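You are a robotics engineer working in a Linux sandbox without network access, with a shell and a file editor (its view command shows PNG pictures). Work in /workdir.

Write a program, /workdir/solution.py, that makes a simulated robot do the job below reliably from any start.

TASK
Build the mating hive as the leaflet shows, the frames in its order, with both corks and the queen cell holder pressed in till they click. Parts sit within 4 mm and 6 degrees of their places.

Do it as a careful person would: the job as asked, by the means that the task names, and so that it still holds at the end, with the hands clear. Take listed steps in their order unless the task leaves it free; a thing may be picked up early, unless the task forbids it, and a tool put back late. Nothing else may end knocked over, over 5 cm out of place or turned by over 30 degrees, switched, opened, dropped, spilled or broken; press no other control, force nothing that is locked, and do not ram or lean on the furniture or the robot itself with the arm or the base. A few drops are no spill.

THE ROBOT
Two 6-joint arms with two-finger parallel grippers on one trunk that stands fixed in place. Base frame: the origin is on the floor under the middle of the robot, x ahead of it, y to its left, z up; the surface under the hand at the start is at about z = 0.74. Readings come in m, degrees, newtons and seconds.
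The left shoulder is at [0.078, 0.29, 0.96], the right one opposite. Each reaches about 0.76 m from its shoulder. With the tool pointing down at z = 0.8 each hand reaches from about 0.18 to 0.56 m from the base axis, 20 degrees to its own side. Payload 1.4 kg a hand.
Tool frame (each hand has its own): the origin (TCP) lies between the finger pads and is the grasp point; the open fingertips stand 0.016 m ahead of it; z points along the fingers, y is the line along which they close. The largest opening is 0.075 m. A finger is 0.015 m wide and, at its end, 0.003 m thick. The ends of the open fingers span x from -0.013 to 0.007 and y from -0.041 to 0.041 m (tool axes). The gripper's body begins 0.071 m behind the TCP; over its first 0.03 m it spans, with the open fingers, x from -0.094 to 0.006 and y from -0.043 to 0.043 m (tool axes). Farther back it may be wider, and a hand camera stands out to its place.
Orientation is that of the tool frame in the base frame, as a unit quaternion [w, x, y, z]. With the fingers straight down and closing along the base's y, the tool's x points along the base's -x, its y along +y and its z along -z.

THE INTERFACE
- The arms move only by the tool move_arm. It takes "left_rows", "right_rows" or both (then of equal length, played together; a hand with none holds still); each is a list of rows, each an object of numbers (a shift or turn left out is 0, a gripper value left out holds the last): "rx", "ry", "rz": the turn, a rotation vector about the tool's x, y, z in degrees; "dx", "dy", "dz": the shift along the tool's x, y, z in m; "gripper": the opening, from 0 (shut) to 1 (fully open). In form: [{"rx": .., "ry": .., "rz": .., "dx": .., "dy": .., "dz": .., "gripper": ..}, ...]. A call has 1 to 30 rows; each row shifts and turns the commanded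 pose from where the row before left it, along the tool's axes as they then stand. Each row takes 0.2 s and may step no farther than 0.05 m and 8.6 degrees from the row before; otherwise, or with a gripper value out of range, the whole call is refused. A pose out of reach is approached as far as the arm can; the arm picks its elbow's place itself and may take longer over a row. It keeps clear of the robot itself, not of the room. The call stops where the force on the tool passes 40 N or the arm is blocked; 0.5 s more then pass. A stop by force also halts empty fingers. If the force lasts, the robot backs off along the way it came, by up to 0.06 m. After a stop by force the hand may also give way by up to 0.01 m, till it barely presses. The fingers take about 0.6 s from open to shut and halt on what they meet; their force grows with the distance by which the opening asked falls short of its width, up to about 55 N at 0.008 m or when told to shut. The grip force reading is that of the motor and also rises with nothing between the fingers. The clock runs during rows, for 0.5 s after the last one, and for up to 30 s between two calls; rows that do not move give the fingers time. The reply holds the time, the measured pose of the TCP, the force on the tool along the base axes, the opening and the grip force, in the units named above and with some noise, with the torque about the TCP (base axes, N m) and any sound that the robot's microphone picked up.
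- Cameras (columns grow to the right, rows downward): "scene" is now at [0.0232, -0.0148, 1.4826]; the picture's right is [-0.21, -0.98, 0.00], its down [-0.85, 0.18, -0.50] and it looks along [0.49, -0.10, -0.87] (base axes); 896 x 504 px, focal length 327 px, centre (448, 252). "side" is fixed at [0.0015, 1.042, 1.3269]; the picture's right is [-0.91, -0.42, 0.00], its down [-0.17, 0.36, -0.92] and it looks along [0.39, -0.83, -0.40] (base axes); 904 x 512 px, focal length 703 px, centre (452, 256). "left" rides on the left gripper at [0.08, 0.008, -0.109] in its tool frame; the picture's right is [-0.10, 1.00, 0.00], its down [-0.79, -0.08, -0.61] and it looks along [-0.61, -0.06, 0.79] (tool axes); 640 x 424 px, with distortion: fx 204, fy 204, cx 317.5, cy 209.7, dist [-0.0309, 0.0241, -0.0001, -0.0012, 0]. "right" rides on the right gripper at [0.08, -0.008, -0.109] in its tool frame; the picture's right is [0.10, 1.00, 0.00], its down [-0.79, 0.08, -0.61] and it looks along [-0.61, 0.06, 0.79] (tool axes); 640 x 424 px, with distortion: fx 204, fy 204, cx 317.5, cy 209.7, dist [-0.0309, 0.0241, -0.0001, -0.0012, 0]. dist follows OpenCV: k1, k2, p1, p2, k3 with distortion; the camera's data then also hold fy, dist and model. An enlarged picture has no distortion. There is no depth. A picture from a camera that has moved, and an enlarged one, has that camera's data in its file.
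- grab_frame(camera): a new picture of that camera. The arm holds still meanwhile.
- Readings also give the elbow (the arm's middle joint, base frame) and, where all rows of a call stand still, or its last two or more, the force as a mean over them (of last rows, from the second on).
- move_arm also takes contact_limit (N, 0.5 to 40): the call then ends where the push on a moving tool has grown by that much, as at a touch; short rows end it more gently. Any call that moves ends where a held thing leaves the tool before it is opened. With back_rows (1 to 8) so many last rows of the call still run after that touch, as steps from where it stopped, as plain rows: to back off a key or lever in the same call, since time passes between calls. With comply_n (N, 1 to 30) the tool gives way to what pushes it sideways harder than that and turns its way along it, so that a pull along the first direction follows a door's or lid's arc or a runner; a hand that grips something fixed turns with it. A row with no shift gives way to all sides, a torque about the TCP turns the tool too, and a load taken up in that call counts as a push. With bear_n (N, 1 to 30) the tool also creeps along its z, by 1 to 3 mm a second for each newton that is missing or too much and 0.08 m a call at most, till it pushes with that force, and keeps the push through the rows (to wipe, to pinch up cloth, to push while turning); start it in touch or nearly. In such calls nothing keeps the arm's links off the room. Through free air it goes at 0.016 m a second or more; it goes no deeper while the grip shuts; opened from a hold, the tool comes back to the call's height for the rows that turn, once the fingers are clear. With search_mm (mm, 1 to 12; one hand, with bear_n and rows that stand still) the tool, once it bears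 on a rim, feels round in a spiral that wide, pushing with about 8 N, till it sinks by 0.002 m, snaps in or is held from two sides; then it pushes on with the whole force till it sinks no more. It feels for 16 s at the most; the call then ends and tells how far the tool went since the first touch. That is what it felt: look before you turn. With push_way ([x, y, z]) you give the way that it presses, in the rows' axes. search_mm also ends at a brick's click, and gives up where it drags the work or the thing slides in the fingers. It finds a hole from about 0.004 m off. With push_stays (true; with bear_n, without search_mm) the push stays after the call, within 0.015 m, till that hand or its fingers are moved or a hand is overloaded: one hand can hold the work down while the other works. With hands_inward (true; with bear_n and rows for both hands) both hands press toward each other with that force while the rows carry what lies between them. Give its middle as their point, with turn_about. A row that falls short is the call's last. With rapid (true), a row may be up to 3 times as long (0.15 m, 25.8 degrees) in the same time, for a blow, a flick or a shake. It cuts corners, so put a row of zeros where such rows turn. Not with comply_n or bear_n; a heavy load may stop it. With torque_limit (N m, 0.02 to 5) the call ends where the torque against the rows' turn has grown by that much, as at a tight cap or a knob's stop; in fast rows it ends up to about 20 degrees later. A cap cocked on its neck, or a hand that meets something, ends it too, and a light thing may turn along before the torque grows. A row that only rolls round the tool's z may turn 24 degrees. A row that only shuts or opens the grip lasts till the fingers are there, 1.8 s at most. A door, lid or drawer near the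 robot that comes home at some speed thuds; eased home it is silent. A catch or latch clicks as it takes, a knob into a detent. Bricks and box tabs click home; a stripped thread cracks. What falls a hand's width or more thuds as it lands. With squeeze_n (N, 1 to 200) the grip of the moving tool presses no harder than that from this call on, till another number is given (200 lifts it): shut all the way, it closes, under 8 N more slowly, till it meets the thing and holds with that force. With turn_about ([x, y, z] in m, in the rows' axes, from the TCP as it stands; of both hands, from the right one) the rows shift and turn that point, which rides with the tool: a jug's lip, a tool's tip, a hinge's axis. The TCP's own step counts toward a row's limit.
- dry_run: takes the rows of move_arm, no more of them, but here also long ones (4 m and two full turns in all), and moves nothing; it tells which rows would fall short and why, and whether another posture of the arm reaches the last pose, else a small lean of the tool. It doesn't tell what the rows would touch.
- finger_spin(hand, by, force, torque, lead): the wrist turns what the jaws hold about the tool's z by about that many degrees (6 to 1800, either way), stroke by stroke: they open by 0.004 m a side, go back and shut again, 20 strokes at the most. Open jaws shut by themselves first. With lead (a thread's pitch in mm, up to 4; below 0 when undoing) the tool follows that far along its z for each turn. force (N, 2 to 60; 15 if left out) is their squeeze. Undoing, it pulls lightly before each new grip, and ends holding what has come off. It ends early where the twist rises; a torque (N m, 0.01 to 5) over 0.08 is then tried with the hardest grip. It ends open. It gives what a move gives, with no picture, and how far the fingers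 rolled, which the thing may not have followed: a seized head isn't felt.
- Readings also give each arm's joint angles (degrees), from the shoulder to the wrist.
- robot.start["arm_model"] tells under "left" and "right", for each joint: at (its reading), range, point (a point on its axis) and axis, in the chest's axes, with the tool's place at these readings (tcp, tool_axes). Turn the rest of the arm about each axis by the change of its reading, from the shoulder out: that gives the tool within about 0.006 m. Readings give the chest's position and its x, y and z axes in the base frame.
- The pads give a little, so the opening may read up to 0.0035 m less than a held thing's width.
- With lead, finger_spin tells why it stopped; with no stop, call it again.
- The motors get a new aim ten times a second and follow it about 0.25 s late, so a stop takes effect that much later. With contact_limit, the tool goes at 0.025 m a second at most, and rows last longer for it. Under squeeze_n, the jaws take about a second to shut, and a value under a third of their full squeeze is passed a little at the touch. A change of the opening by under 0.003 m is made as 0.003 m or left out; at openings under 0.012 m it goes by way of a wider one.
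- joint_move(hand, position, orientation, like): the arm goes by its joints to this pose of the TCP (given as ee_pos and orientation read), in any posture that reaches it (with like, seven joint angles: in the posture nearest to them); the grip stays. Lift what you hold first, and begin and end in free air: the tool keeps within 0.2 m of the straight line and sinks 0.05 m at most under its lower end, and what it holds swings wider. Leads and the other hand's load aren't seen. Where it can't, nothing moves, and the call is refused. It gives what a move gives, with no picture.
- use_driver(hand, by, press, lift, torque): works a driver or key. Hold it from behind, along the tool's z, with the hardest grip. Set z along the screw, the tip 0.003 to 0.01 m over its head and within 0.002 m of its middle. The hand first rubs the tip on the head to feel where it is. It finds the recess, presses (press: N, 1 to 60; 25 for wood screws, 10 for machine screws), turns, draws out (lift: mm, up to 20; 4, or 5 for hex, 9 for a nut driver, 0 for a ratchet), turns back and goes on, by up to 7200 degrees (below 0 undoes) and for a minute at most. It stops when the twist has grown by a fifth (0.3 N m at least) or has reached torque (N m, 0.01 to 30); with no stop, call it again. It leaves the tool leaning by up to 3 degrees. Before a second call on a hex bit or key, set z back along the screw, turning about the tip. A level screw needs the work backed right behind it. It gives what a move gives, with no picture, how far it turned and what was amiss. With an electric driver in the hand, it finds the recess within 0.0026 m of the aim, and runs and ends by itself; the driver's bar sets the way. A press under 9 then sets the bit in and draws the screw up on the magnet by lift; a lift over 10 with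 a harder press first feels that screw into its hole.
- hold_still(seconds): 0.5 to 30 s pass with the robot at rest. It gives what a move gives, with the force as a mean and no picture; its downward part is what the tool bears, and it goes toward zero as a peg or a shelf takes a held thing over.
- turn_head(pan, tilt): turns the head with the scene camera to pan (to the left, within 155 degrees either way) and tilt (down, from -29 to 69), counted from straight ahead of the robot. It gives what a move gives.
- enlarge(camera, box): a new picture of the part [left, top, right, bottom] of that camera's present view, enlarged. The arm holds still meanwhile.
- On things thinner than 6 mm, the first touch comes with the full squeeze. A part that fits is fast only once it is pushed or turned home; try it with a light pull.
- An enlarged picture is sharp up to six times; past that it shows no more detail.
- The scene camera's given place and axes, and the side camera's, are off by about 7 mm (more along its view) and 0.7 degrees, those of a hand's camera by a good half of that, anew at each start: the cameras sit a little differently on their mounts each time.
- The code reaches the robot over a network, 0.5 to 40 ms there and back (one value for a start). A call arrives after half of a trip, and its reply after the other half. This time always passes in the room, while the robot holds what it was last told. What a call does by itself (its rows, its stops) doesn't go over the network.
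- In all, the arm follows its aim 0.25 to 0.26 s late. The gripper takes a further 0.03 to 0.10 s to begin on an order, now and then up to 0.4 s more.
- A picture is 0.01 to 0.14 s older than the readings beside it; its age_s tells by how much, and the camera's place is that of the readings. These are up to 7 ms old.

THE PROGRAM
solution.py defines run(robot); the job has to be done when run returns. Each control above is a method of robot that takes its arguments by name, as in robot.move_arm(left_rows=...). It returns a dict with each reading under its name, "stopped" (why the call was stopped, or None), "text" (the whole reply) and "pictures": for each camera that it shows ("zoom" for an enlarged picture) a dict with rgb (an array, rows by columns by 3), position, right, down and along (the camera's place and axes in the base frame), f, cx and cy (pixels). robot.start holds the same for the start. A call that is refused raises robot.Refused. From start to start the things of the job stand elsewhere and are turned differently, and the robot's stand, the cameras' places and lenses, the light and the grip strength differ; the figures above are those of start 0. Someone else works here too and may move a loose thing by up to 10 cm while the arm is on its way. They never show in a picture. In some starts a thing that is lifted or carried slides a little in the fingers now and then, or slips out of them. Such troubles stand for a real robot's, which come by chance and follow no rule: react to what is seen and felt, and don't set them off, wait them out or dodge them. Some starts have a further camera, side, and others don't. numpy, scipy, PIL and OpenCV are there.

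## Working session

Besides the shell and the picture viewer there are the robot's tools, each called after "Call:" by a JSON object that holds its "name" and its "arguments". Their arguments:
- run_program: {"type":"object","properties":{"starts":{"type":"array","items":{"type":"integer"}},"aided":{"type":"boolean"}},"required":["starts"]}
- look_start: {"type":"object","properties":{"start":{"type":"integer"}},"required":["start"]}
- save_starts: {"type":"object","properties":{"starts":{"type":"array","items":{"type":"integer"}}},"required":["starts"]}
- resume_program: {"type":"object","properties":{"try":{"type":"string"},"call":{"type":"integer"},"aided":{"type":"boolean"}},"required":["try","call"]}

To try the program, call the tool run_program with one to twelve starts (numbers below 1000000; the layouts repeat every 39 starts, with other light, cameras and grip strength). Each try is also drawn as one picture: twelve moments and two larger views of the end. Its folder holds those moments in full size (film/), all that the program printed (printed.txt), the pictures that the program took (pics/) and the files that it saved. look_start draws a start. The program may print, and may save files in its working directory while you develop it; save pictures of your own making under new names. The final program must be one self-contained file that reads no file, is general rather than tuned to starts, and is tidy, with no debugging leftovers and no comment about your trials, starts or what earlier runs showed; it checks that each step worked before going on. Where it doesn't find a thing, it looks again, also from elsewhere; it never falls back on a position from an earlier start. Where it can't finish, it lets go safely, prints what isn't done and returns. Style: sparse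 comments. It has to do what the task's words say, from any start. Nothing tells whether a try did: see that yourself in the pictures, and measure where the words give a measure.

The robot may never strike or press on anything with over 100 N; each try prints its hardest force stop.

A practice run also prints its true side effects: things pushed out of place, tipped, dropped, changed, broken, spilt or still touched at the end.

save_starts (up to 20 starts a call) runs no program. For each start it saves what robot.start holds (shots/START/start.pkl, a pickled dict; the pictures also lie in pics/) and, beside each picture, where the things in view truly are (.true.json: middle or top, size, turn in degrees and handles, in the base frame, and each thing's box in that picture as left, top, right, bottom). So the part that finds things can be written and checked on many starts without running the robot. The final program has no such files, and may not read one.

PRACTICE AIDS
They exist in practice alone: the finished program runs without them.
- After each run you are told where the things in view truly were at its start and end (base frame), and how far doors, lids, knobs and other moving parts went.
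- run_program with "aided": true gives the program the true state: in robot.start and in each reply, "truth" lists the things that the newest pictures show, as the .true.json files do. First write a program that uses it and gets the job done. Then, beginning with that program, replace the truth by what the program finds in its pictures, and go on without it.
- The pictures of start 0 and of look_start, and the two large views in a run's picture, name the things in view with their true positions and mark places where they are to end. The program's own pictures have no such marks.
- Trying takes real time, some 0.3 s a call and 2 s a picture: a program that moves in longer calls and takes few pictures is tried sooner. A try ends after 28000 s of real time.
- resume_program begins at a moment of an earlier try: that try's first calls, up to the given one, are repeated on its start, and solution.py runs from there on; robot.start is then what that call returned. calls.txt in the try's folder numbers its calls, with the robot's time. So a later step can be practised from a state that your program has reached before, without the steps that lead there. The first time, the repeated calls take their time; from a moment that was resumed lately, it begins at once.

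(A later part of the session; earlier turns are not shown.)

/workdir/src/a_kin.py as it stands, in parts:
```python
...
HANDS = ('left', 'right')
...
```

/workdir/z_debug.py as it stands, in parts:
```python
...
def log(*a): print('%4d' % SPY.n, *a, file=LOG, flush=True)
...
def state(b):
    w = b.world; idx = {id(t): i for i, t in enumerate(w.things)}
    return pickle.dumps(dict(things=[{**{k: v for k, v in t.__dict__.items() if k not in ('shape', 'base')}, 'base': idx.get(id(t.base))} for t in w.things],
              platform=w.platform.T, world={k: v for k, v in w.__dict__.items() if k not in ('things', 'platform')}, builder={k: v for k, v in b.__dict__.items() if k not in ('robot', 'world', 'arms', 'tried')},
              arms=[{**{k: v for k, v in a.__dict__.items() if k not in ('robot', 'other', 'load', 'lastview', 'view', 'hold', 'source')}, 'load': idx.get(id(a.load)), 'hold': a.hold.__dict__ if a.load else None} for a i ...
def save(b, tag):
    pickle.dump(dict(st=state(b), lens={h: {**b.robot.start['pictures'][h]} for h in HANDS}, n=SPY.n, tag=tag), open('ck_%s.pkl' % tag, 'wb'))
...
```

```bash
cd /workdir && cat z_debug.py && cat build.py && cat lg.sh
```

```text
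# ======== dev only
import pickle, time, os, sys, traceback
from PIL import Image
np.set_printoptions(precision=1, suppress=True, linewidth=200)
LOG = open('log.txt', 'w'); T00 = time.time()
class Spy:
    def __init__(s, robot): s.r = robot; s.n = 0; s.start = robot.start; s.Refused = robot.Refused; s.last = robot.start
    def __getattr__(s, k):
        def f(**kw):
            if time.time() - T00 > CAP: raise TimeoutError
            s.n += 1
            try: r = getattr(s.r, k)(**kw)
            except s.Refused as e: log('SNAG REFUSED', k, str(e)[:200]); raise
            if 'clock' in r and k not in ('enlarge', 'grab_frame'): s.last = r
            if r.get('truth'): s.truth = r['truth']
            if r.get('stopped'): log('STOPPED', r['stopped'])
            t = r.get('text', '')
            if 'bear_n' in kw: log('BEAR', {k: v for k, v in kw.items() if 'rows' not in k}, [ln[:400] for ln in t.split('\n') if not ln.startswith(('left_', 'right_', 'chest', 'head', 'clock'))])
            else:
                for ln in t.split('\n'):
                    if any(w in ln.lower() for w in ('sound', 'click', 'thud', 'heard', 'short', 'crack')): log('TEXT', ln[:200])
            return r
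        return f
def log(*a): print('%4d' % SPY.n, *a, file=LOG, flush=True)
def draw(v, things, hiders=(), most=1500):
    im = v.rgb.copy()
    e = Edges(v, things, hiders, 4, most)
    if len(e.uv):
        f, s = e.match(np.zeros(len(e.uv)), 2)
        for (u, w), ok in zip(np.round(e.uv).astype(int), (np.abs(f) < 1.6) & (s > 0.15)):
            im[w:w + 2, u:u + 2] = (0, 255, 255) if ok else (255, 0, 255)
    return im
def d6(A, B):
    D = inv(A) @ B
    return np.r_[D[:3, 3] * 1e3, np.degrees(rotvec(D))]
def w6(A, B): return np.r_[(B - A)[:3, 3] * 1e3, np.degrees(rotvec(B @ inv(A)))]
def wrap(cls, name, before=None, after=None):
    f = getattr(cls, name)
    def g(*a, **k):
        try: c = before(*a, **k) if before else None
        except Exception as e: log('DEBUGERR', name, repr(e)); c = None
        r = f(*a, **k)
        try:
            if after: after(c, r, *a, **k)
        except Exception as e: log('DEBUGERR', name, repr(e))
        return r
    setattr(cls, name, g)
def _pic(c, r, arm, *a, **k): arm.lastview = r
wrap(Arm, 'picture', after=_pic)
TN = {'feeder': 'frame feeder', 'dark frame': 'dark comb frame', 'wax frame': 'wax sheet frame', 'dummy': 'dummy board', 'roof': 'hive roof'}
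def truth_line(b, ts):
    out = ''
    tr = SPY.truth['things'] if isinstance(SPY.truth, dict) else SPY.truth
    for t in ts:
        if t is None: continue
        c = [(np.linalg.norm(np.array(e['centre']) - t.centre), e) for e in tr if 'centre' in e and TN.get(t.name, t.name) == e.get('name')]
        if c:
            d, e = min(c, key=lambda x: x[0]); out += ' T:%s%s' % (t.name[:4], ((t.centre - e['centre']) * 1e3).round())
    return out
def _b(b, arm, pts, target=None, *a, **k): return arm.T, arm.G, target and target.T, time.process_time(), state(b), (arm.hand, pts, target and b.world.things.index(target), a, k)
def _a(c, r, b, arm, pts, target=None, *a, **k):
    sh = r; held = r.get(arm.load, (0, 0))
    s = 'look %s f%d arm%s m%.2f' % (arm.hand[0], arm.lastview.f, w6(c[0], arm.T), merit_of(sh) if sh else -1)
    if target is not None: s += ' | %s %.2f/%d %s' % (target.name, *sh.get(target, (0, 0)), w6(c[2], target.T))
    if arm.load is not None and arm.bias: s += ' bias%+.0f' % arm.bias
    if arm.load is not None: s += ' | held %.2f/%d %s' % (*held, d6(c[1], arm.G))
    if getattr(SPY.__dict__.get('truth'), '__len__', None): s += truth_line(b, [arm.load, target])
    bad = ['%s %.2f/%d' % (t.name, *v) for t, v in sh.items() if v[0] < 0.3 and v[1] >= 40 and t is not target and t is not arm.load]
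    log(s, *(['BAD'] + bad if bad else []), '%.1fs' % (time.process_time() - c[3]))
    pickle.dump(dict(st=c[4], args=c[5], after=state(b), pic={**arm.lastview.pic, 'rgb': cv2.imencode('.png', arm.lastview.rgb, [cv2.IMWRITE_PNG_COMPRESSION, 1])[1]}), open('l%04d.pkl' % SPY.n, 'wb'))
wrap(Builder, 'look', _b, _a)
wrap(View, '__init__', after=lambda c, r, v, pic: setattr(v, 'pic', {k: pic[k] for k in ('f', 'cx', 'cy', 'position', 'along', 'down')}))
def _g(c, r, arm, T, *a, **k): log('  glide', arm.hand[0], 'err', w6(T, arm.T), 'F', arm.force)
wrap(Arm, 'glide', after=_g)
wrap(Arm, 'grip', after=lambda c, r, arm, *w: log('  grip', arm.hand[0], np.array(w) * 1e3, '->%.1f' % (arm.width * 1e3)))
wrap(Builder, 'go', lambda *a: time.process_time(), lambda c, r, b, arm, q, *a: log('  go', arm.hand[0], q.round(0), 'qerr', arm.q - q, 'sag', arm.sag, '%.1fs' % (time.process_time() - c)))
wrap(Arm, 'bear', lambda arm, *a, **k: arm.T, lambda c, r, arm, *a, **k: log('  bear moved', w6(c, arm.T), 'F', arm.force, 'tool z', arm.T[:3, 2], 'w %.1f' % (arm.width * 1e3)))
def note(name):
    wrap(Builder, name, lambda b, *a: log('NOTE', name, *[getattr(x, 'name', getattr(x, 'hand', '')) for x in a], *[x.centre * 1e3 for x in a if isinstance(x, Thing)], *[x for x in a if isinstance(x, list) and len(x) < 3]))
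for _n in ('fetch', 'shove', 'scan', 'press', 'put_aside', 'hand_over', 'set_down', 'finish', 'prepare'): note(_n)
wrap(Slider, 'best', after=lambda c, p, sl, *a: log('NOTE slide', p.kind, p.cost, p.chain and p.chain.hand, p.S is not None and w6(sl.thing.T, p.S)))
def _cf(b, arm, part, place): log('  before confirm', w6(place(), part.T)); return place
wrap(Builder, 'confirm', _cf)
def _se(c, r, w, view, *a, **k):
    log('NOTE search', [(t.name, t.centre * 1e3, t.T[2, :3], t.sure) for t in w.things if t not in c], 'missing', w.missing())
    Image.fromarray(draw(view, w.known(), most=400)).save('s%04d.jpg' % SPY.n, quality=85)
wrap(World, 'search', lambda w, *a, **k: list(w.things), _se)
def _p(c, p, pl, starts):
    if np.isfinite(p.cost):
        G = p.hold.G; log('PLAN', pl.name, p.chain.hand, p.kind, '%.1f' % p.cost, carry(G, [0, 0, .008]) * 1e3, 'xyz'[np.abs(G[:3, 1]).argmax()], 'z', G[:3, 2], 'S', p.S[:3, 3] * 1e3, '%.1fs' % (time.process_time() - c))
    else: log('PLAN', pl.name, 'NONE', [len(h) for h in starts.values()])
wrap(Planner, 'plan', lambda *a: time.process_time(), _p)
wrap(Builder, 'insert', after=lambda c, r, b, arm, *a: log('INSERTED', 'clicked' * arm.clicked))
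wrap(Arm, 'find_fingers', lambda arm: arm.eye, lambda c, r, arm: log('fingers', r, d6(c, arm.eye)))
def _rv(c, r, w, view):
    log('REVIEW missing', w.missing(), [(t.name, t.centre * 1e3) for t in w.known() if t not in c or gap(c[t], t.T)[0] > 0.002])
    Image.fromarray(draw(view, w.known(), most=400)).save('r%04d.jpg' % SPY.n, quality=85)
wrap(World, 'review', lambda w, v: {t: t.T for t in w.known()}, _rv)
wrap(Builder, 'recover', lambda b: log('RECOVER'))
def _sn(s, *a):
    Exception.__init__(s, *a); log('SNAG', *a, [f.name for f in traceback.extract_stack() if f.name not in ('g', '_sn', 'persist')][-5:])
Snag.__init__ = _sn
def state(b):
    w = b.world; idx = {id(t): i for i, t in enumerate(w.things)}
    return pickle.dumps(dict(things=[{**{k: v for k, v in t.__dict__.items() if k not in ('shape', 'base')}, 'base': idx.get(id(t.base))} for t in w.things],
              platform=w.platform.T, world={k: v for k, v in w.__dict__.items() if k not in ('things', 'platform')}, builder={k: v for k, v in b.__dict__.items() if k not in ('robot', 'world', 'arms', 'tried')},
              arms=[{**{k: v for k, v in a.__dict__.items() if k not in ('robot', 'other', 'load', 'lastview', 'view', 'hold', 'source')}, 'load': idx.get(id(a.load)), 'hold': a.hold.__dict__ if a.load else None} for a in b.arms]))
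def save(b, tag):
    pickle.dump(dict(st=state(b), lens={h: {**b.robot.start['pictures'][h]} for h in HANDS}, n=SPY.n, tag=tag), open('ck_%s.pkl' % tag, 'wb'))
def restore(b, st):
    st = pickle.loads(st); w = b.world; w.things = []
    for d in st['things']:
        t = Thing(d['name'], SHAPES[d['name']]); t.__dict__.update(d); w.things.append(t)
    for t in w.things: t.base = None if t.base is None else w.things[t.base]
    w.platform.T = st.get('platform', np.eye(4)); w.__dict__.update(st['world']); b.__dict__.update(st['builder'])
    for a, d in zip(b.arms, st['arms']):
        a.__dict__.update(d)
        if a.load is not None: a.load = w.things[a.load]; a.hold = Holds(**a.hold)
def load(robot, st):
    robot.start = {**robot.start, 'pictures': st['lens']}
    b = Builder(robot); restore(b, st['st'])
    for a in b.arms: a.note(robot.start)
    return b
def run(robot):
    global SPY
    skip = SKIP + PER.get(tuple(robot.start['left_ee_pos']), [])
    SPY = robot = Spy(robot)
    try:
        if CKPT:
            st = pickle.loads(CKPT); SPY.n = st['n']; b = load(robot, st); first = int(st['tag'])
        else:
            b = Builder(robot); b.begin(); first = -1; log('platform', w6(np.eye(4), b.world.platform.T), [a.shift * 1e3 for a in b.arms])
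        if first < 0:
            save(b, '-1')
            try: b.persist(b.prepare)
            except Snag as e: log('SKIPPED prepare', e)
        for k, (name, local) in enumerate(STEPS):
            if k < first or k > LAST or k in skip: continue
            save(b, '%02d' % k); log('STEP', k, name, 'real %.0fs clock %.0f' % (time.time() - T00, SPY.last['clock']))
            try: b.persist(b.step, name, local)
            except Snag as e:
                if any(a.load for a in b.arms) or 'wall' in name or 'crown' in name: raise
                log('SKIPPED', name, e); print('SKIPPED', name)
        save(b, '%02d' % (LAST + 1))
    except Exception as e:
        log('FAILED', traceback.format_exc()[-900:]); save(b, 'fail'); print('FAILED', repr(e)[:200])
    if time.time() - T00 < CAP: b.finish()
    log('END real %.0fs' % (time.time() - T00), [(t.name, t.centre * 1e3) for t in b.world.known() if t.name in ('hive', 'roof')])
"""build.py [final] | [last=N] [skip=a,b] [ck=path] [extra=file]"""
import sys,glob,zlib,base64
a=dict(x.split('=') if '=' in x else (x,1) for x in sys.argv[1:])
s=''.join(open(f).read() for f in sorted(glob.glob('src/[a-x]_*.py')))
if 'final' not in a:
    s+=open('z_debug.py').read()
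    s+='\nLAST=%s\nSKIP=[%s]\n'%(a.get('last',99),a.get('skip',''))
    s+='CAP=%s\n'%a.get('cap',5400)
    import pickle
    s+='PER=%r\n'%{tuple(pickle.load(open('shots/%s/start.pkl'%k,'rb'))['left_ee_pos']):v for k,v in eval(a.get('per','{}')).items()}
    if 'ck' in a:
        import pickle
        st=pickle.load(open(a['ck'],'rb'))
        for h in st['lens']: st['lens'][h]['rgb']=st['lens'][h]['rgb']*0
        print('resume at call',st['n'])
        s+='import zlib,base64\nCKPT=zlib.decompress(base64.b85decode(%r))\n'%base64.b85encode(zlib.compress(pickle.dumps(st)))
    else: s+='CKPT=None\n'
    if 'extra' in a: s+=open(a['extra']).read()
compile(s,'solution.py','exec')
open('solution.py','w').write(s)
#!/bin/bash
# lg.sh run [from to] : summary, or details between call numbers
if [ -z "$2" ]; then grep -E 'STEP|SNAG|DEBUGERR|REVIEW|INSERTED|STOPPED|TEXT|SKIPPED|END|NOTE|BEAR|FAILED|Error' runs/$1/log.txt | sed -E 's/np.float64//g; s/([0-9]\.[0-9]{4})[0-9]+/\1/g; s/array//g' | cut -c1-${W:-170}
else awk -v a=$2 -v b=$3 '$1>=a && $1<=b' runs/$1/log.txt | sed -E 's/ +/ /g; s/\[ /[/g; s/ \]/]/g; s/-0\. /0 /g; s/-0\.\]/0]/g; s/\. / /g; s/ [0-9.]+s$//' | cut -c1-${W:-170}; fi
```

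```bash
cd /workdir && cat src/i_arm.py src/j_job.py
```

```text
# ---------------------------------------------------------------- moving an arm

PARKED = np.array([-110.0, 0, 65, 85, 90, 0])
MARKS = np.array([(0, 0, 16), (-95, 0, -50), (95, 0, -130), (-44, 0, -166)]) * MM
STILL = {'dx': 0.0}


class Snag(Exception):
    """A step didn't go as it should."""


def bent(q):
    """Keeps the joints within their ranges and the elbow a little bent, since the force readings run wild where it is straight."""
    return (q + max(25 - q[2], 0) * np.array([0, -0.49, 1, -0.51, 0, 0])).clip(Q_LOW + 0.3, Q_HIGH - 0.3)


def route(chain, room, start, goal, width, load, other):
    """Joint angles to pass through on a clear way, which keeps the more distance the farther it is from its ends."""
    marks = np.vstack([MARKS, load[::max(1, len(load) // 8)]])
    ends = placed(chain.forward(np.array([start, goal]))[0], marks)
    low = np.r_[Q_LOW[:2], min(34, start[2], goal[2]) - 0.5, Q_LOW[3:]]

    def free(q, ease):
        T = chain.forward(q)[0]
        away = np.linalg.norm(placed(T, marks)[:, None] - ends, axis=-1).max(-1).min(-1) / ease
        grade = np.digitize(away, (0.025, 0.05, 0.09))
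        good = room.clear(chain, q, width, grade, load if len(load) else None) & np.all((q > low) & (q < Q_HIGH), 1)
        good[good] = apart(*balls(chain, q[good], width, load[::3]), *other) > np.array([-0.02, -0.005, 0.01, 0.03])[grade[good]]
        return good | (away < 0.008)

    def farthest(a, b, ease):
        """How much of the way from a to b is clear, from 0 to 1."""
        sweep = np.linalg.norm(np.diff(placed(chain.forward(np.linspace(a, b, 5))[0], marks), axis=0), axis=-1).max(1).sum()
        s = np.linspace(0, 1, int(sweep / 0.009) + 3)
        for some in np.split(np.arange(1, len(s)), [4, 14, 40]):
            good = free(a + s[some, None] * (b - a), ease) if len(some) else np.ones(1, bool)
            if not good.all():
                return s[some[good.argmin()] - 1]
        return 1

    def length(path):
        return np.linalg.norm(np.diff(path, axis=0) * (1, 1, 0.8, 0.6, 0.5, 0.3), axis=-1).sum(0)

    def shortened(path, ease):
        kept = [0]
        while kept[-1] < len(path) - 1:
            i = kept[-1]
            kept.append(next(k for k in range(len(path) - 1, i, -1) if k == i + 1 or farthest(path[i], path[k], ease) == 1))
        return [path[k] for k in kept]

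    if farthest(start, goal, 1) == 1:
        return [start, goal]
    trees, found = ([[start]], [[goal]]), []
    for k in range(1500):
        ease = 1 + k // 300 * 0.6
        mine, theirs = trees[k % 2], trees[1 - k % 2]
        branch = mine[RNG.integers(len(mine))]
        T, far = chain.forward(branch[-1])[0][0], RNG.uniform(0.04, 0.14)
        if k % 6 < 2 or k < 8:
            step = Z * RNG.uniform(0.2, 1) - T[:3, 2] * RNG.uniform(0, 1) * (k > 1) + RNG.normal(0, min(0.03 * k, 0.5), 3)
            aim = chain.solve(shifted(T, far * unit(step)))[0][0]
        else:
            aim = branch[-1] + far * (RNG.normal(0, 130, 6) - (0, 130, 0, 0, 0, 0)) + (theirs[0][0] - branch[-1]) * RNG.uniform(-0.7, 0.7, 6).clip(0)
        share = farthest(branch[-1], aim, ease)
        if share > 0.2:
            mine.append(branch + [branch[-1] + (aim - branch[-1]) * share * 0.9])
            for match in sorted(theirs, key=lambda t: length([mine[-1][-1], t[-1]]) + 0.3 * length(t))[:2]:
                if farthest(mine[-1][-1], match[-1], ease) == 1:
                    found.append(shortened((mine[-1] + match[::-1])[::1 - 2 * (k % 2)], ease))
        if len(found) > 3 or found and k > 100:
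            return min(found, key=length)
    raise Snag('no clear way for the %s arm' % chain.hand)


class Arm(Chain):
    """An arm: its joints read q, are told aim and stay short of it by sag; its tool is truly at T and holds load at G."""

    def __init__(self, robot, hand):
        super().__init__(hand)
        self.robot, self.other, self.view = robot, None, None
        self.q, self.load, self.G, self.opening, self.lost, self.clicked, self.bias = None, None, None, 0.075, False, False, 0.0
        self.note(robot.start)
        self.aim, self.sag = self.q, np.zeros(6)
        self.eye = inv(self.T) @ View(robot.start['pictures'][hand]).told

    def note(self, reply):
        read = pose(reply[self.hand + '_ee_pos'], Rotation.from_quat(np.roll(reply[self.hand + '_orientation'], -1)).as_matrix())
        q = arm_solve(self.hand, read)[0][0]
        if self.q is not None and np.linalg.norm(q - self.q) > 0.1:
            self.travel(np.linalg.norm(q - self.q))
        self.q, self.width, self.force = q, reply[self.hand + '_gripper_width'], np.array(reply[self.hand + '_contact_force'])
        self.update()

    def update(self):
        self.T = self.forward(self.q)[0][0]
        if self.load is not None:
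            self.load.T = self.T @ inv(self.G)

    def play(self, qs, extra=(STILL,), **options):
        """Sends the joints through qs, one row each."""
        aims = [self.aim] + [bent(q + self.sag) for q in qs]
        Ts = arm_chain(self.hand, np.array(aims))[0]
        steps = [inv(a) @ b for a, b in zip(Ts, Ts[1:])]
        rows = [dict(zip(('dx', 'dy', 'dz', 'rx', 'ry', 'rz'), np.r_[D[:3, 3], np.degrees(rotvec(D))].tolist())) for D in steps] + list(extra)
        self.lost = False
        for some in np.array_split(np.arange(len(rows)), (len(rows) + 29) // 30):
            reply = self.robot.move_arm(**{self.hand + '_rows': [rows[i] for i in some]}, **options)
            self.clicked |= 'snap' in reply['text'] or 'click' in reply['text']
            self.note(reply)
            self.other.note(reply)
            if reply['stopped']:
                self.aim, self.lost = self.q, 'left the tool' in reply['stopped']
                raise Snag(reply['stopped'])
            if 'out of reach' in reply['text']:
                self.aim = self.q + self.sag
                raise Snag('the %s arm falls short' % self.hand)
            self.aim = aims[min(some[-1] + 1, len(qs))]

    def rows(self, qs, pace):
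        """Thins out a dense path to rows of at most pace metres."""
        qs = np.asarray(qs)
        pts = placed(arm_chain(self.hand, qs)[0], np.vstack([np.eye(3), -np.eye(3)]) * 0.25)
        count = np.r_[0, np.cumsum(np.linalg.norm(np.diff(pts, axis=0), axis=-1).max(1) / pace + 1e-9)]
        ticks = np.linspace(0, count[-1], int(count[-1]) + 2)[1:]
        return list(np.column_stack([np.interp(ticks, count, joint) for joint in qs.T]))

    def shake(self, q, size):
        """Rows of a dying shake, which leaves the joints in the middle of their friction and play."""
        return [q + size * a * np.array([1, -0.7, 0.7, 1, 1, 1.3]) for a in np.repeat([1, -0.75, 0.55, -0.4, 0.27, -0.15, 0], 2) if size]

    def follow(self, nodes, shake):
        qs, nodes = [], [self.aim - self.sag] + nodes
        for a, b in zip(nodes, nodes[1:]):
            dense = np.linspace(a, b, 100)
            pts = placed(arm_chain(self.hand, dense)[0], MARKS)
            rest = np.minimum(*[np.linalg.norm(pts - end, axis=-1).max(1) for end in pts[[0, -1]]])
            qs += self.rows(dense, np.minimum(0.012 + 0.3 * rest[1:], 0.033))
        self.play(qs + self.shake(qs[-1], shake))
        self.sag = self.aim - self.q

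    def line(self, T, pace):
        """Rows for a straight move of the aim to a true pose."""
        first = self.aim - self.sag
        start = self.forward(first)[0][0]
        qs, spare = self.solve([blend(start, T, s) for s in np.linspace(0, 1, 12)])
        if spare[-1] < -4 or np.abs(np.diff(qs, axis=0)).max() > 25:
            raise Snag('out of reach of the %s arm' % self.hand)
        return self.rows(np.vstack([first, qs[1:]]), pace)

    def glide(self, T, pace=0.008, shake=0.0):
        qs = self.line(T, pace)
        self.play(qs + self.shake(qs[-1], shake))
        caught = gap(self.T, T)[0] > 5 * MM and self.force[2] > 8
        if shake and not caught:
            self.sag = self.aim - self.q

    def back_off(self):
        """Draws the tool back along its fingers, and leans it where the arm's reach asks for that."""
        Ts = [self.T @ at(0, 0, -STAND_OFF * share) @ turn(Y, lean) for share in (1, 0.5) for lean in (0, -5, 5, -10, 10, -18, 18)]
        spare = self.solve(Ts)[1].clip(max=3)
        if spare.max() > -3:
            self.glide(Ts[spare.argmax()])

    def bear(self, force):
        """Presses straight down."""
        self.play([], [STILL] * 12, bear_n=force, push_way=(-self.T[2, :3]).tolist())
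        self.aim = self.q

    def grip(self, *widths):
        self.play([], [{'gripper': float(np.clip(w / 0.075, 0, 1))} for w in widths] + [STILL])

    def body(self):
        """The gripper and its load, as things that hide others."""
        return gripper(self.T, self.width) + [self.load] * (self.load is not None)

    def carried(self):
        return np.zeros((0, 3)) if self.load is None else carry(inv(self.G), outline(self.load.name))

    def picture(self, pts, least=250):
        """An enlarged picture from the hand's camera that takes in these points."""
        lens = self.robot.start['pictures'][self.hand]
        size = np.array(lens['rgb'].shape[1::-1])
        local = carry(inv(self.T @ self.eye), pts)
        px = (local[:, :2] / local[:, 2:].clip(0.02) * lens['f'] + (lens['cx'], lens['cy'])).clip(0, size)
        half = size / 2 * np.clip(np.max((np.ptp(px, axis=0) + 40) / size), least / size[0], 0.96)
        middle = ((px.min(0) + px.max(0)) / 2).clip(half, size - half)
        view = View(self.robot.enlarge(camera=self.hand, box=[int(v) for v in (*middle - half, *middle + half)])['pictures']['zoom'])
        self.view, view.T = view, self.T @ self.eye
        return view

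    def find_fingers(self):
        """Finds how the camera truly sits, from the outline of the open fingers."""
        view = self.picture(carry(self.T, np.array([(0, 55, 16), (0, -55, 16), (0, 0, -35)]) * MM))
        fingers, roots = gripper(self.T, self.width, FINGER_FACE)[:2], Thing('', Shape([block((-100, 8), 170, (-80, -40), 'black')]), self.T)
        if merit_of(fit([view], fingers, [roots], [Unknown([view], view.T[:3, 3], leeway(3.2, 0.25))])) < 0.7:
            return False
        self.eye = inv(self.T) @ view.T
        return True


# ---------------------------------------------------------------- moving and looking

class Hands:
    """The two arms in the world of things."""

    def __init__(self, robot):
        self.robot, self.world, self.tried, self.attempt = robot, World(), collections.Counter(), None
        self.arms = [Arm(robot, hand) for hand in HANDS]
        self.arms[0].other, self.arms[1].other = self.arms[::-1]

    def room(self, but=()):
        return self.world.room([arm.load for arm in self.arms] + list(but))

    def go(self, arm, q, shake=0.0):
        other = arm.other
        nodes = route(arm, self.room(), arm.q, q, arm.width, arm.carried(), balls(other, other.q, other.width, other.carried()))
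        arm.follow(nodes[1:], shake)

    def reach(self, arm, T, shake=0.0):
        q, spare = arm.solve(T)
        if spare[0] < -4:
            raise Snag('out of reach of the %s arm' % arm.hand)
        self.go(arm, q[0], shake)

    def park(self, arm):
        if arm.load is None and np.abs(arm.q - PARKED).max() > 5:
            self.go(arm, PARKED)

    def overview(self, pan=-8, tilt=57):
        for arm in self.arms:
            self.park(arm)
        self.robot.turn_head(pan=pan, tilt=tilt)
        view = mosaic([self.robot.enlarge(camera='scene', box=[left, top, left + 304, top + 171])['pictures']['zoom']
                       for top in (84, 249) for left in (0, 296, 592)])
        view.T = view.told @ self.world.level
        return view

    def vantage(self, arm, part, T):
        """A pose well clear of everything, from which the hand sees a part that it is to grip at T."""
        back, up = np.array(list(itertools.product((45, 60, 80, 105), (0, 20, 45, 75, 110)))).T
        Ts = np.array([shifted(T @ at(0, 0, -b), Z * u * MM) for b, u in zip(back, up)])
        q, spare = arm.solve(Ts)
        room, other = self.room(), arm.other
        near = apart(*balls(arm, q, arm.width), *balls(other, other.q, other.width, other.carried()))
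        cost = (np.hypot(back, up) + 100 * ~self.room([part]).shows(eyes_of(Ts), T[:3, 3]) + 80 * ~room.clear(arm, q, arm.width, 3)
                + 200 * ~room.clear(arm, q, arm.width, 2) + 80 * (near < 0.02) + 20 * (7 - spare).clip(0) + 1000 * (spare < 1))
        return Ts[cost.argmin()] if cost.min() < 500 else T @ at(0, 0, -STAND_OFF)

    @staticmethod
    def focus(arm, part, T):
        corners = np.vstack([part.corners, carry(T, part.shape.corners)])
        tips = carry(arm.T, np.array([(0, 40, 16), (0, -40, 16), (20, 0, 50)]) * MM)
        return np.vstack([corners[(corners - arm.T[:3, 3]) @ arm.T[:3, 0] > -0.04], tips])

    def look(self, arm, pts, target=None, ways=None):
        """Looks at some points and corrects the arms, the load and the things. Returns how well each thing fits."""
        view, world, other = arm.picture(pts), self.world, arm.other
        own, others = arm.body(), other.body()
        fixed = [t for t in world.known([arm.load, other.load]) if t.name != 'leaflet']
        near = [t for t in fixed if np.linalg.norm(t.centre - pts.mean(0)) < t.shape.radius + 0.5 * np.linalg.norm(np.ptp(pts, axis=0)) + 0.2]
        scene = Scene(view, near + own + others + [world['leaflet'], world.platform])
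        before = [(t, t.T) for t in fixed + own + others]
        eye, surprise = scene.seek(near, [view] + own, arm.T[:3, 3], arm.ways(arm.q), 200)
        unknowns = [eye] + [Unknown(world.family(b), b.centre, slack(b) / 2) for b in near if b.base is None and b is not target]
        if target is not None and target is other.load:
            unknowns.append(scene.seek([target], others, other.T[:3, 3], np.hstack([other.ways(other.q), leeway(3, 1)]))[0])
        elif target is not None:
            for u in unknowns:
                u.leave(target)
            ways = slack(target) if ways is None else ways
            kin = [t for t in world.family(target) if t not in own] if target.base is None else [target]
            scene.seek(kin, kin, target.centre, ways)
            unknowns.append(Unknown(kin, target.centre, ways / 2))
        shares = scene.match(near + [target] * (target is not None and target not in near), unknowns, wide=False)
        if merit_of(shares) < 0.25 and shares.get(target, [0])[0] < 0.4:
            view.T, eye.doubt = arm.T @ arm.eye, eye.ways @ eye.ways.T
            for thing, T in before:
                thing.T = T
        arm.doubt = arm.doubt * surprise ** 2
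        if arm.load is not None and arm.load.sure:
            shares.update(self.find_load(arm, scene, own[2].T))
        if target is not None and target is other.load:
            other.learn(other.q, others[2].T, unknowns[-1].doubt)
        arm.learn(arm.q, own[2].T, eye.doubt)
        arm.update()
        other.update()
        return shares

    @staticmethod
    def find_load(arm, scene, tool):
        """Finds how the load sits in the fingers, and searches more widely if it seems to have slid or swung."""
        part = arm.load
        G = squared(part.name, arm.G, arm.hold)

        def fitted(slip):
            part.T = tool @ slip @ inv(G)
            ways = leeway((1.5, 0.4, 1.5), (0.7, 3, 0.7), tool) if part.name in PRESSED else leeway((3, 0.4, 3), (0.7, 4, 0.7), tool)
            ways = np.hstack([ways, leeway(0, (0, 0, 3 * (part.name in ROUND)), part.T)])
            shares = scene.match([part], [scene.seek([part], [part], tool[:3, 3], ways, 700)[0]], 700, False)
            return merit_of(shares), part.T, shares

        best = fitted(np.eye(4))
        if part.name not in PRESSED and (best[0] < 0.45 or gap(inv(best[1]) @ tool, G)[0] > 2.5 * MM):
            slips = [at(x * s, 0, z * s) for x, z in ((5, 0), (0, 5)) for s in BOTH]
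            slips += [at(0, 0, 8) @ turn(Y, a * s) @ at(0, 0, -8) for a in (15, 30, 45, 60) for s in BOTH if best[0] < 0.45]
            rival = max(map(fitted, slips), key=lambda r: r[0])
            best = rival if rival[0] > max(best[0] + 0.02, 0.5) else best
        part.T, arm.G = best[1], inv(best[1]) @ tool
        return best[2]

    def calibrate(self, arm):
        self.park(arm.other)
        x, side = self.world['hive'].T[0, 3], SIDE[arm.hand]
        down = turn(Y, 180)
        arm.grip(0.075)
        for k, T in enumerate((pose((0.5 * x + 0.09, 0.2 * side, 1.0), down),
                               pose((x - 0.12, -0.08 + 0.2 * side, 0.98), turn(Z, -45 * side) @ turn(Y, -15) @ down),
                               pose((x - 0.1, -0.08 + 0.16 * side, 0.97), turn(Z, 10 * side) @ turn(Y, -25) @ down))):
            self.reach(arm, T)
            if k == 0:
                arm.find_fingers()
            self.look(arm, carry(arm.T, [(0.08, 0.3, 0.2), (0.08, -0.3, 0.2), (0, 0, 0.016)]))


# ---------------------------------------------------------------- taking and setting

# The crown board goes down between the posts one corner after the other: height over the posts, roll, pitch and offsets.
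CORNER_BY_CORNER = ((4, 0, 0, 0, 0), (10, 4.9, 2, 3, 3), (2.75, 4.9, 2, 3, 3), (2.75, 4.9, 2, 3, -3), (-0.75, 0, 2, 3, -2.5),
                    (-0.75, 0, 2, -3.5, 3), (-3.75, 4.9, 1.45, -3, 2.5), (-3.75, 4.9, 1.45, -3, -3), (-8.5, 0, 0.8, -2, -2), (-12, 0, 0, 0, 0))

# The other way round in which a part looks much the same from afar.
TWINS = {'cork': at(0, 0, 20.8) @ turn(X, 180), 'vent wall': turn(Z, 180), 'entrance wall': turn(Z, 180)}


class Handler(Hands):
    def see_part(self, arm, part, least, first=False):
        """Corrects a part's pose by sight. Boards are seen edge-on from close by, so only the first look tells how they are turned."""
        ways = slack(part)
        if not first and part.name in BOARDS:
            ways = ways[:, ~ways[3:].any(0)]
        share, n = self.look(arm, self.focus(arm, part, part.T), part, ways)[part]
        if first and part.name in TWINS and part.base is None and part is not arm.other.load:
            twin = Thing(part.name, part.shape, part.T @ TWINS[part.name])
            hiders = self.world.known([part]) + arm.body()
            other, m = fit([arm.view], [twin], hiders, [Unknown([twin], twin.centre, ways)], tries=2)[twin]
            if (other - 0.5) * m > (share - 0.5) * n + 10 * part.T[2, 2] and abs(part.T[2, 2]) > 0.95:
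                part.T, share, n = twin.T, other, m
        if share < least and n >= 20 or not part.sure and share < 0.55:
            part.sure = part is arm.other.load
            raise Snag('the %s is not where it was' % part.name)
        part.sure = True

    def sight(self, arm, part, hold):
        """Brings the open hand near a part and looks. Tells whether the part lies as it was thought to."""
        before, arm.opening, self.attempt = part.T, hold.opening, (arm, part.name, hold.G)
        arm.grip(hold.opening)
        self.reach(arm, self.vantage(arm, part, part.T @ hold.A))
        self.see_part(arm, part, 0.45, True)
        shift, angle = gap(before @ hold.G, part.T @ hold.G)
        return shift < 6 * MM and angle < 6

    def close_on(self, arm, part, hold):
        """Brings the open fingers round a part by sight and shuts them. Returns the tool's pose in the part's frame."""
        def wanted(back=0):
            return part.T @ hold.A @ at(0, 0, -back)

        self.reach(arm, wanted(STAND_OFF), 0.5)
        self.see_part(arm, part, 0.3)
        room = min((hold.opening - hold.width) / 2, 7 * MM)
        if abs((inv(wanted()) @ arm.T)[1, 3]) > 0.4 * room or room < 4 * MM:
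            arm.glide(wanted(0.8 * STAND_OFF), shake=0.5)
            self.see_part(arm, part, 0.3)
        for _ in range(3):
            arm.glide(wanted())
            self.see_part(arm, part, 0.2)
            if gap(arm.T, wanted())[0] < 2.5 * MM:
                break
        if gap(arm.T, wanted())[0] > 6 * MM:
            raise Snag('the fingers do not get round the %s' % part.name)
        G = inv(part.T) @ arm.T
        arm.grip(*np.arange(hold.opening - 8 * MM, hold.width + 6 * MM, -8 * MM), hold.width + 2 * MM, hold.width - 3 * MM, 0, 0)
        return G

    def take(self, arm, part, hold):
        G = hold.G @ inv(hold.A) @ self.close_on(arm, part, hold)
        if not -5 * MM < arm.width - hold.width < 4 * MM:
            raise Snag('the fingers missed the %s' % part.name)
        arm.load, arm.G, arm.hold, arm.clicked, arm.bias = part, squared(part.name, G, hold), hold, False, 0.0

    def see_load(self, arm, T=None, target=None, ways=None):
        """Checks by sight that the load is still held as planned. Tells whether the thing that it is to go to is in its place."""
        part = arm.load
        shares = self.look(arm, self.focus(arm, part, part.T if T is None else T), target, ways)
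        share, n = shares[part]
        if share < 0.25 and n >= 30 and arm.width < arm.hold.width - 2 * MM:
            arm.lost = True
            raise Snag('the %s is not in the hand' % part.name)
        shift, angle = gap(arm.G, arm.hold.G)
        if shift > 7 * MM or angle > 8 and part.name not in ROUND:
            arm.hold = Holds(squared(part.name, arm.G, arm.hold), arm.hold.width, arm.hold.opening, 0)
            raise Snag('the %s has slid in the fingers' % part.name)
        kin = {t: shares[t] for t in self.world.family(target) if t in shares} if target else {}
        return sum(n for _, n in kin.values()) < 40 or merit_of(kin) > 0.3

    def pick(self, arm, part, hold):
        way = way_out(part)
        self.take(arm, part, hold)
        arm.source, part.base = (part.base, part.T), None
        arm.glide(shifted(arm.T, way[-1]))
        self.see_load(arm)

    def let_go(self, arm):
        hold = arm.hold
        arm.glide(arm.T)
        arm.load, arm.opening = None, hold.opening
        arm.grip(hold.width + 2 * MM, hold.opening)
        arm.back_off()

    def hand_over(self, arm, plan):
        part, taker = arm.load, plan.taker
        self.reach(arm, plan.S @ arm.G)
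        self.see_load(arm)
        self.sight(taker, part, plan.take)
        self.take(taker, part, plan.take)
        taker.source = arm.source
        self.let_go(arm)
        self.park(arm)
        self.see_load(taker)

    def lower(self, arm, S):
        part = arm.load
        arm.glide(shifted(S, 0.006 * Z) @ arm.G)
        arm.glide(shifted(S, -0.004 * Z) @ arm.G, 0.002)
        self.let_go(arm)
        part.T, part.sure = S, False

    def set_down(self, arm, S):
        part = arm.load
        self.reach(arm, shifted(S, 0.03 * Z) @ arm.G)
        self.see_load(arm, S)
        self.lower(arm, S)
        part.sure = self.look(arm, self.focus(arm, part, S), part)[part][0] > 0.55

    def insert(self, arm, parent, local, seat):
        """Brings the load over its place, feels it into its guides and lowers it to local, from where it settles on its seat."""
        part = arm.load
        name, gate = part.name, GATE.get(part.name, DEPTH[part.name])
        lean, sink = 1.2 * ('slide' in name), 11 if name == 'roof' else 8 if name in PRESSED else 6

        def place(height=0.0, x=0.0, y=0.0):
            return parent.T @ local @ at(x + arm.bias, y, height)

        def see():
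            if not self.see_load(arm, place(), parent):
                raise Snag('the hive is not where it was')

        def above():
            heights = part.off(place())[:, 2]
            return heights.mean() - 0.4 if name in PRESSED else heights.max()

        def follow(path):
            arm.play(list(arm.solve(np.array(path) @ arm.G)[0]))

        def wiggle(heights, size, lean):
            twist = np.degrees((size - 2) * MM / max(part.shape.radius, 0.06))
            path = [place(h, size * np.sin(k * 0.41), lean + size * np.sin(k * np.pi / 3)) @ turn(Z, twist * np.sin(k * 0.7))
                    for k, h in enumerate(heights)]
            follow(path + [place(heights[-1], 0, lean)])

        def tilt_in(s):
            stops = [place(gate + h, s * x, s * y) @ turn(X, s * roll) @ turn(Y, -s * pitch) for h, roll, pitch, x, y in CORNER_BY_CORNER]
            follow([blend(a, b, k / 4) for a, b in zip(stops, stops[1:]) for k in (1, 2, 3, 4)])

        # The feeder is thick and goes down next to the posts, so it keeps away from them at first.
        clear = 4 * np.sign(inv(local)[1, 3]) if name == 'feeder' else 0
        hovers = [place(DEPTH[name] + h, 0, clear - 8 * lean) @ arm.G for h in (25, 17, 10)]
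        hover = next((T for T in hovers if arm.solve(T)[1][0] > 7), hovers[-1])
        for T in [shifted(hover, (-0.13, 0, 0.01))] * (name == 'roof') + [hover]:
            self.reach(arm, T, 0.4)
            see()
        arm.source = self.world['hive'], place()
        if gate < DEPTH[name]:
            arm.glide(place(DEPTH[name] + 6, 0, clear) @ arm.G)
        if clear:
            arm.glide(place(gate + 16, 0, clear) @ arm.G)
        for attempt in range(6 if name in BOARDS else 4):
            for _ in range(3):
                arm.glide(place(gate + 4, 0, -2 * lean) @ arm.G, shake=0.5)
                see()
                if above() > gate + 16:
                    raise Snag('the %s is caught on its way in' % name)
                if np.abs(part.off(place(gate + 4, 0, -2 * lean))[:, :2]).max() < 2:
                    break
            if name == 'crown board' and attempt % 2 == 0:
                tilt_in((1 - attempt) * -np.sign(arm.G[0, 3]))
            else:
                wiggle(np.maximum(gate + 3 - np.arange(22 + 6 * min(attempt, 2)), gate - sink), 2.0 + 0.9 * min(attempt, 3), lean)
            see()
            if above() < gate - 2 or arm.clicked and name in PRESSED:
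                break

            # A board that has landed on one end is too far out on that side.
            drop = -(inv(place()) @ part.T)[2, 0] * 2 * part.shape.high[0] / MM
            if name in BOARDS and abs(drop) > 1.5:
                arm.bias = np.clip(arm.bias + np.sign(drop) * (3 if attempt < 3 else 2), -8, 8)
        else:
            raise Snag('the %s does not go in' % name)
        for attempt in range(8 * (name not in PRESSED)):
            goal = max(above() - 25, -4)
            arm.glide(place(goal) @ arm.G, 0.005)
            if above() < 2.5:
                break
            if goal < 0 or above() > goal + 6:
                see()
                if above() < 2.5 + attempt * (goal < 0):
                    break
                wiggle([max(above() - 6, -4)] * 15, 2, 0)
        self.let_go(arm)
        part.T = parent.T @ seat @ inv(place()) @ part.T
        self.confirm(arm, part, lambda: parent.T @ seat)

    def press(self, part, place):
        """Presses on a part that sits in its hole with the shut fingertips, till it clicks."""
        planner = Planner(self.arms, self.room([part]), part.name, [place], [0.03 * Z], None)
        plan = cheapest(planner.direct(arm, pushes(part.name)) for arm in self.arms)
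        if not np.isfinite(plan.cost):
            raise Snag('no way to press the %s' % part.name)
        arm = plan.chain
        self.park(arm.other)
        self.reach(arm, shifted(place, 0.035 * Z) @ plan.hold.G)
        arm.grip(0)
        arm.clicked, arm.opening = False, 0
        for height in (0.015, 0.006):
            self.see_part(arm, part, 0.2)
            arm.glide(pose(part.T[:3, 3] + height * Z, place) @ plan.hold.G, shake=0.5)
        arm.bear(30)
        arm.glide(shifted(arm.T, 0.03 * Z))
        self.see_part(arm, part, 0.2)
        self.tried[part] += 1
        part.home = arm.clicked or self.tried[part] > 1 and np.linalg.norm((part.T - place)[:3, 3]) < 2 * MM

    def confirm(self, arm, part, place):
        """Checks by sight that a part which was let go sits at its place."""
        doubt = 2 + np.abs(part.off(place())).max() / 3
        side, trust = (0.7, 0.85) if part.name in BOARDS else (doubt / 2, 0.6)
        part.T, part.base = blend(part.T, place(), trust), self.world['hive']
        share, n = self.look(arm, self.focus(arm, part, place()), part, leeway((side, side, doubt), (1, 1, 0.5)))[part]
        if n >= 20 and (share < 0.3 or share > 0.55 and astray(part, place()) > 4):
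            part.sure = share > 0.55
            raise Snag('the %s does not sit at its place' % part.name)
        if arm.clicked or part.name not in PRESSED:
            part.T, part.home = place(), True
```

```bash
cd /workdir && python3 - <<'E'
s=open('z_debug.py').read()
s=s.replace("if k not in ('robot', 'world', 'arms', 'tried')}","if k not in ('robot', 'world', 'arms', 'tried', 'attempt')}")
s=s.replace("""def save(b, tag):
    pickle.dump(dict(st=state(b), lens={h: {**b.robot.start['pictures'][h]} for h in HANDS}, n=SPY.n, tag=tag), open('ck_%s.pkl' % tag, 'wb'))""","""def save(b, tag):
    try: pickle.dump(dict(st=state(b), lens={h: {**b.robot.start['pictures'][h]} for h in HANDS}, n=SPY.n, tag=tag), open('ck_%s.pkl' % tag, 'wb'))
    except Exception as e: log('DEBUGERR save', repr(e))""")
open('z_debug.py','w').write(s)
E
ls runs | tail -14; for s in 28 26 31; do echo == $s; W=190 ./lg.sh 017_start$s | grep -v DEBUGERR | head -60; done
```

```text
016_start8
016_start9
017_start20
017_start21
017_start22
017_start23
017_start24
017_start25
017_start26
017_start27
017_start28
017_start29
017_start30
017_start31
== 28
  13 NOTE search [('vent slide', ([ 208.1, -376.4,  744.6]), ([-0. ,  0.9,  0.4]), np.True_), ('cork', ([ 212.5, -242.9,  750.8]), ([ 0., -0.,  1.]), np.True_), ('tray', ([ 269.1, -243.6,  7
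  33 NOTE prepare
  33 NOTE scan 
  36 NOTE search [] missing ['holder']
  39 NOTE search [] missing ['holder']
  44 NOTE search [] missing ['holder']
  49 NOTE search [] missing ['holder']
  55 NOTE search [('holder', ([ 548.2, -121.7,  750.3]), ([ 1. , -0. ,  0.1]), np.True_)] missing []
  55 NOTE fetch vent slide  [ 207.9 -376.3  744.8]
  74 NOTE scan  ['vent slide']
  76 NOTE search [('vent slide', ([ 297.8, -402.3,  746.1]), ([-0.1,  0.9,  0.4]), np.True_)] missing []
  76 NOTE fetch entrance slide  [ 294.3 -194.3  752.5]
  88 SNAG the fingers do not get round the entrance slide ['sort_out', '<genexpr>', 'free', 'fetch', 'close_on']
  89 TEXT right hand out of reach, approached as far as the arm can: row 1 (row 1: the arm can't take that pose from this posture; short by 0.0 m and 5.0 degrees)
  89 SNAG the right arm falls short ['run', 'recover', 'withdraw', 'grip', 'play']
 100 NOTE search [] missing []
 100 REVIEW missing [] [('entrance slide', ([ 281.5, -194.1,  749. ]))]
 100 NOTE prepare
 100 NOTE scan 
 100 NOTE fetch entrance slide  [ 281.5 -194.1  749. ]
 111 STOPPED stopped in row 2 (right hand): the force on the tool passed its limit at 42 N (the readings are from after the stop); the commanded pose is now the measured one
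 111 SNAG stopped in row 2 (right hand): the force on the tool passed its limit at 42 N (the readings are from after the stop); the commanded pose is now the measured one ['free', 'fetch', '
 122 NOTE search [] missing []
 122 REVIEW missing [] [('entrance slide', ([ 284.9, -188. ,  749.4]))]
 122 NOTE prepare
 122 NOTE scan 
 122 NOTE fetch entrance slide  [ 284.9 -188.   749.4]
 133 SNAG the fingers have no sound hold of the entrance slide ['prepare', 'sort_out', '<genexpr>', 'free', 'fetch']
 144 NOTE search [('entrance slide', ([ 315.6, -167.1,  757.4]), ([ 0.1, -1. , -0.1]), np.False_)] missing []
 144 REVIEW missing [] [('tray', ([ 284.1, -218.6,  756. ])), ('feeder', ([ 342.9, -169. ,  780.3])), ('entrance slide', ([ 315.6, -167.1,  757.4]))]
 144 NOTE prepare
 144 NOTE scan 
 147 NOTE search [('entrance slide', ([ 317. , -169.3,  762.6]), ([-0.1, -1. ,  0.1]), np.True_)] missing []
 147 NOTE shove entrance slide   [ 317.  -169.3  762.6]
 147 NOTE slide drag 32.8486 right [-135.7  -48.     0.    -0.    -0.     7.3]
 150 SNAG the entrance slide is not where it was ['<genexpr>', 'free', 'shove', 'sight', 'see_part']
 161 NOTE search [('entrance slide', ([ 314.7, -163.2,  750.2]), ([0. , 1. , 0.3]), np.False_)] missing []
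 161 REVIEW missing [] [('entrance slide', ([ 314.7, -163.2,  750.2]))]
 161 NOTE prepare
 161 NOTE scan 
 164 NOTE search [('entrance slide', ([ 297.7, -173.8,  750.3]), ([0. , 0.9, 0.5]), np.True_)] missing []
 164 NOTE fetch entrance slide  [ 297.7 -173.8  750.3]
 179 SNAG the fingers do not get round the entrance slide ['sort_out', '<genexpr>', 'free', 'fetch', 'close_on']
 191 NOTE search [] missing []
 191 REVIEW missing [] []
 191 NOTE prepare
 191 NOTE scan 
 191 NOTE fetch entrance slide  [ 297.2 -174.2  749.2]
 203 SNAG the fingers have no sound hold of the entrance slide ['prepare', 'sort_out', '<genexpr>', 'free', 'fetch']
 215 NOTE search [('entrance slide', ([ 309.8, -167.9,  757.5]), ([-0.8,  0.5,  0.1]), np.False_)] missing []
 215 REVIEW missing [] [('entrance slide', ([ 309.8, -167.9,  757.5]))]
 215 NOTE prepare
 215 NOTE scan 
 218 NOTE search [] missing ['entrance slide']
 221 NOTE search [] missing ['entrance slide']
 224 NOTE search [] missing ['entrance slide']
 230 NOTE search [] missing ['entrance slide']
 235 NOTE search [] missing ['entrance slide']
 240 NOTE search [] missing ['entrance slide']
 243 NOTE search [] missing ['entrance slide']
== 26
  13 NOTE search [('cork', ([301.5, -47.5, 750.2]), ([-0.,  0.,  1.]), np.True_), ('tray', ([ 273.3, -202.8,  756.2]), ([ 0., -0.,  1.]), np.True_), ('holder', ([ 565.4, -130.5,  750. ]), ([
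  33 NOTE prepare
  33 NOTE scan 
  33 NOTE fetch entrance slide  [ 194.7 -107.1  745.8]
  41 STOPPED stopped in row 4 (right hand): the held thing left the tool; the commanded pose is now the measured one
  41 SNAG stopped in row 4 (right hand): the held thing left the tool; the commanded pose is now the measured one ['free', 'fetch', 'close_on', 'grip', 'play']
  52 NOTE search [('entrance slide', ([193.5, -86.7, 752.6]), ([-0.8,  0.5,  0. ]), np.True_)] missing []
  52 REVIEW missing [] [('entrance slide', ([193.5, -86.7, 752.6]))]
  52 NOTE prepare
  52 NOTE scan 
  52 NOTE fetch holder  [ 566.2 -130.2  750.1]
  57 NOTE fetch holder  [ 564.5 -130.8  752.5]
  79 NOTE scan  ['holder']
  81 NOTE search [('holder', ([ 282.1, -390.4,  750.5]), ([1. , 0. , 0.1]), np.True_)] missing []
  81 FAILED t in ('things', 'platform')}, builder={k: v for k, v in b.__dict__.items() if k not in ('robot', 'world', 'arms', 'tried')},
_pickle.PicklingError: Can't pickle <class '<run_path>.Arm'>: import of module '<run_path>' failed
== 31
  13 NOTE search [('tray', ([ 428.9, -103.4,  756.6]), ([0., 0., 1.]), np.True_), ('cork', ([372.8,  36.5, 750.7]), ([ 0., -0.,  1.]), np.True_), ('entrance slide', ([ 424.2, -261.9,  745.3]
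  33 NOTE prepare
  33 NOTE scan 
  33 NOTE fetch holder  [ 478.4 -235.4  750.4]
  51 NOTE scan  ['holder']
  53 NOTE search [('holder', ([ 381.8, -386.2,  750. ]), ([1. , 0. , 0.2]), np.True_)] missing []
  53 NOTE shove hive   [ 594.4 -106.   803.9]
  53 NOTE slide drag 6.1198 left [-42.5  -2.9   0.    0.    0.    0. ]
  83 NOTE search [('vent slide', ([456.6, -54.6, 752.8]), ([ 0.9,  0.5, -0. ]), np.True_)] missing []
  83 REVIEW missing [] [('hive', ([ 562.8, -100.8,  804. ])), ('vent slide', ([456.6, -54.6, 752.8]))]
  83 NOTE shove hive   [ 562.8 -100.8  804. ]
  83 NOTE slide push 3.5341 right [-10.5  -5.9   0.    0.   -0.   -2.5]
 102 NOTE search [] missing []
 102 REVIEW missing [] [('vent slide', ([452.3, -58.5, 752.8]))]
 102 NOTE shove hive   [ 551.7 -106.7  804. ]
 102 NOTE slide None inf None False
 102 FAILED t in ('things', 'platform')}, builder={k: v for k, v in b.__dict__.items() if k not in ('robot', 'world', 'arms', 'tried')},
_pickle.PicklingError: Can't pickle <class '<run_path>.Arm'>: import of module '<run_path>' failed
```

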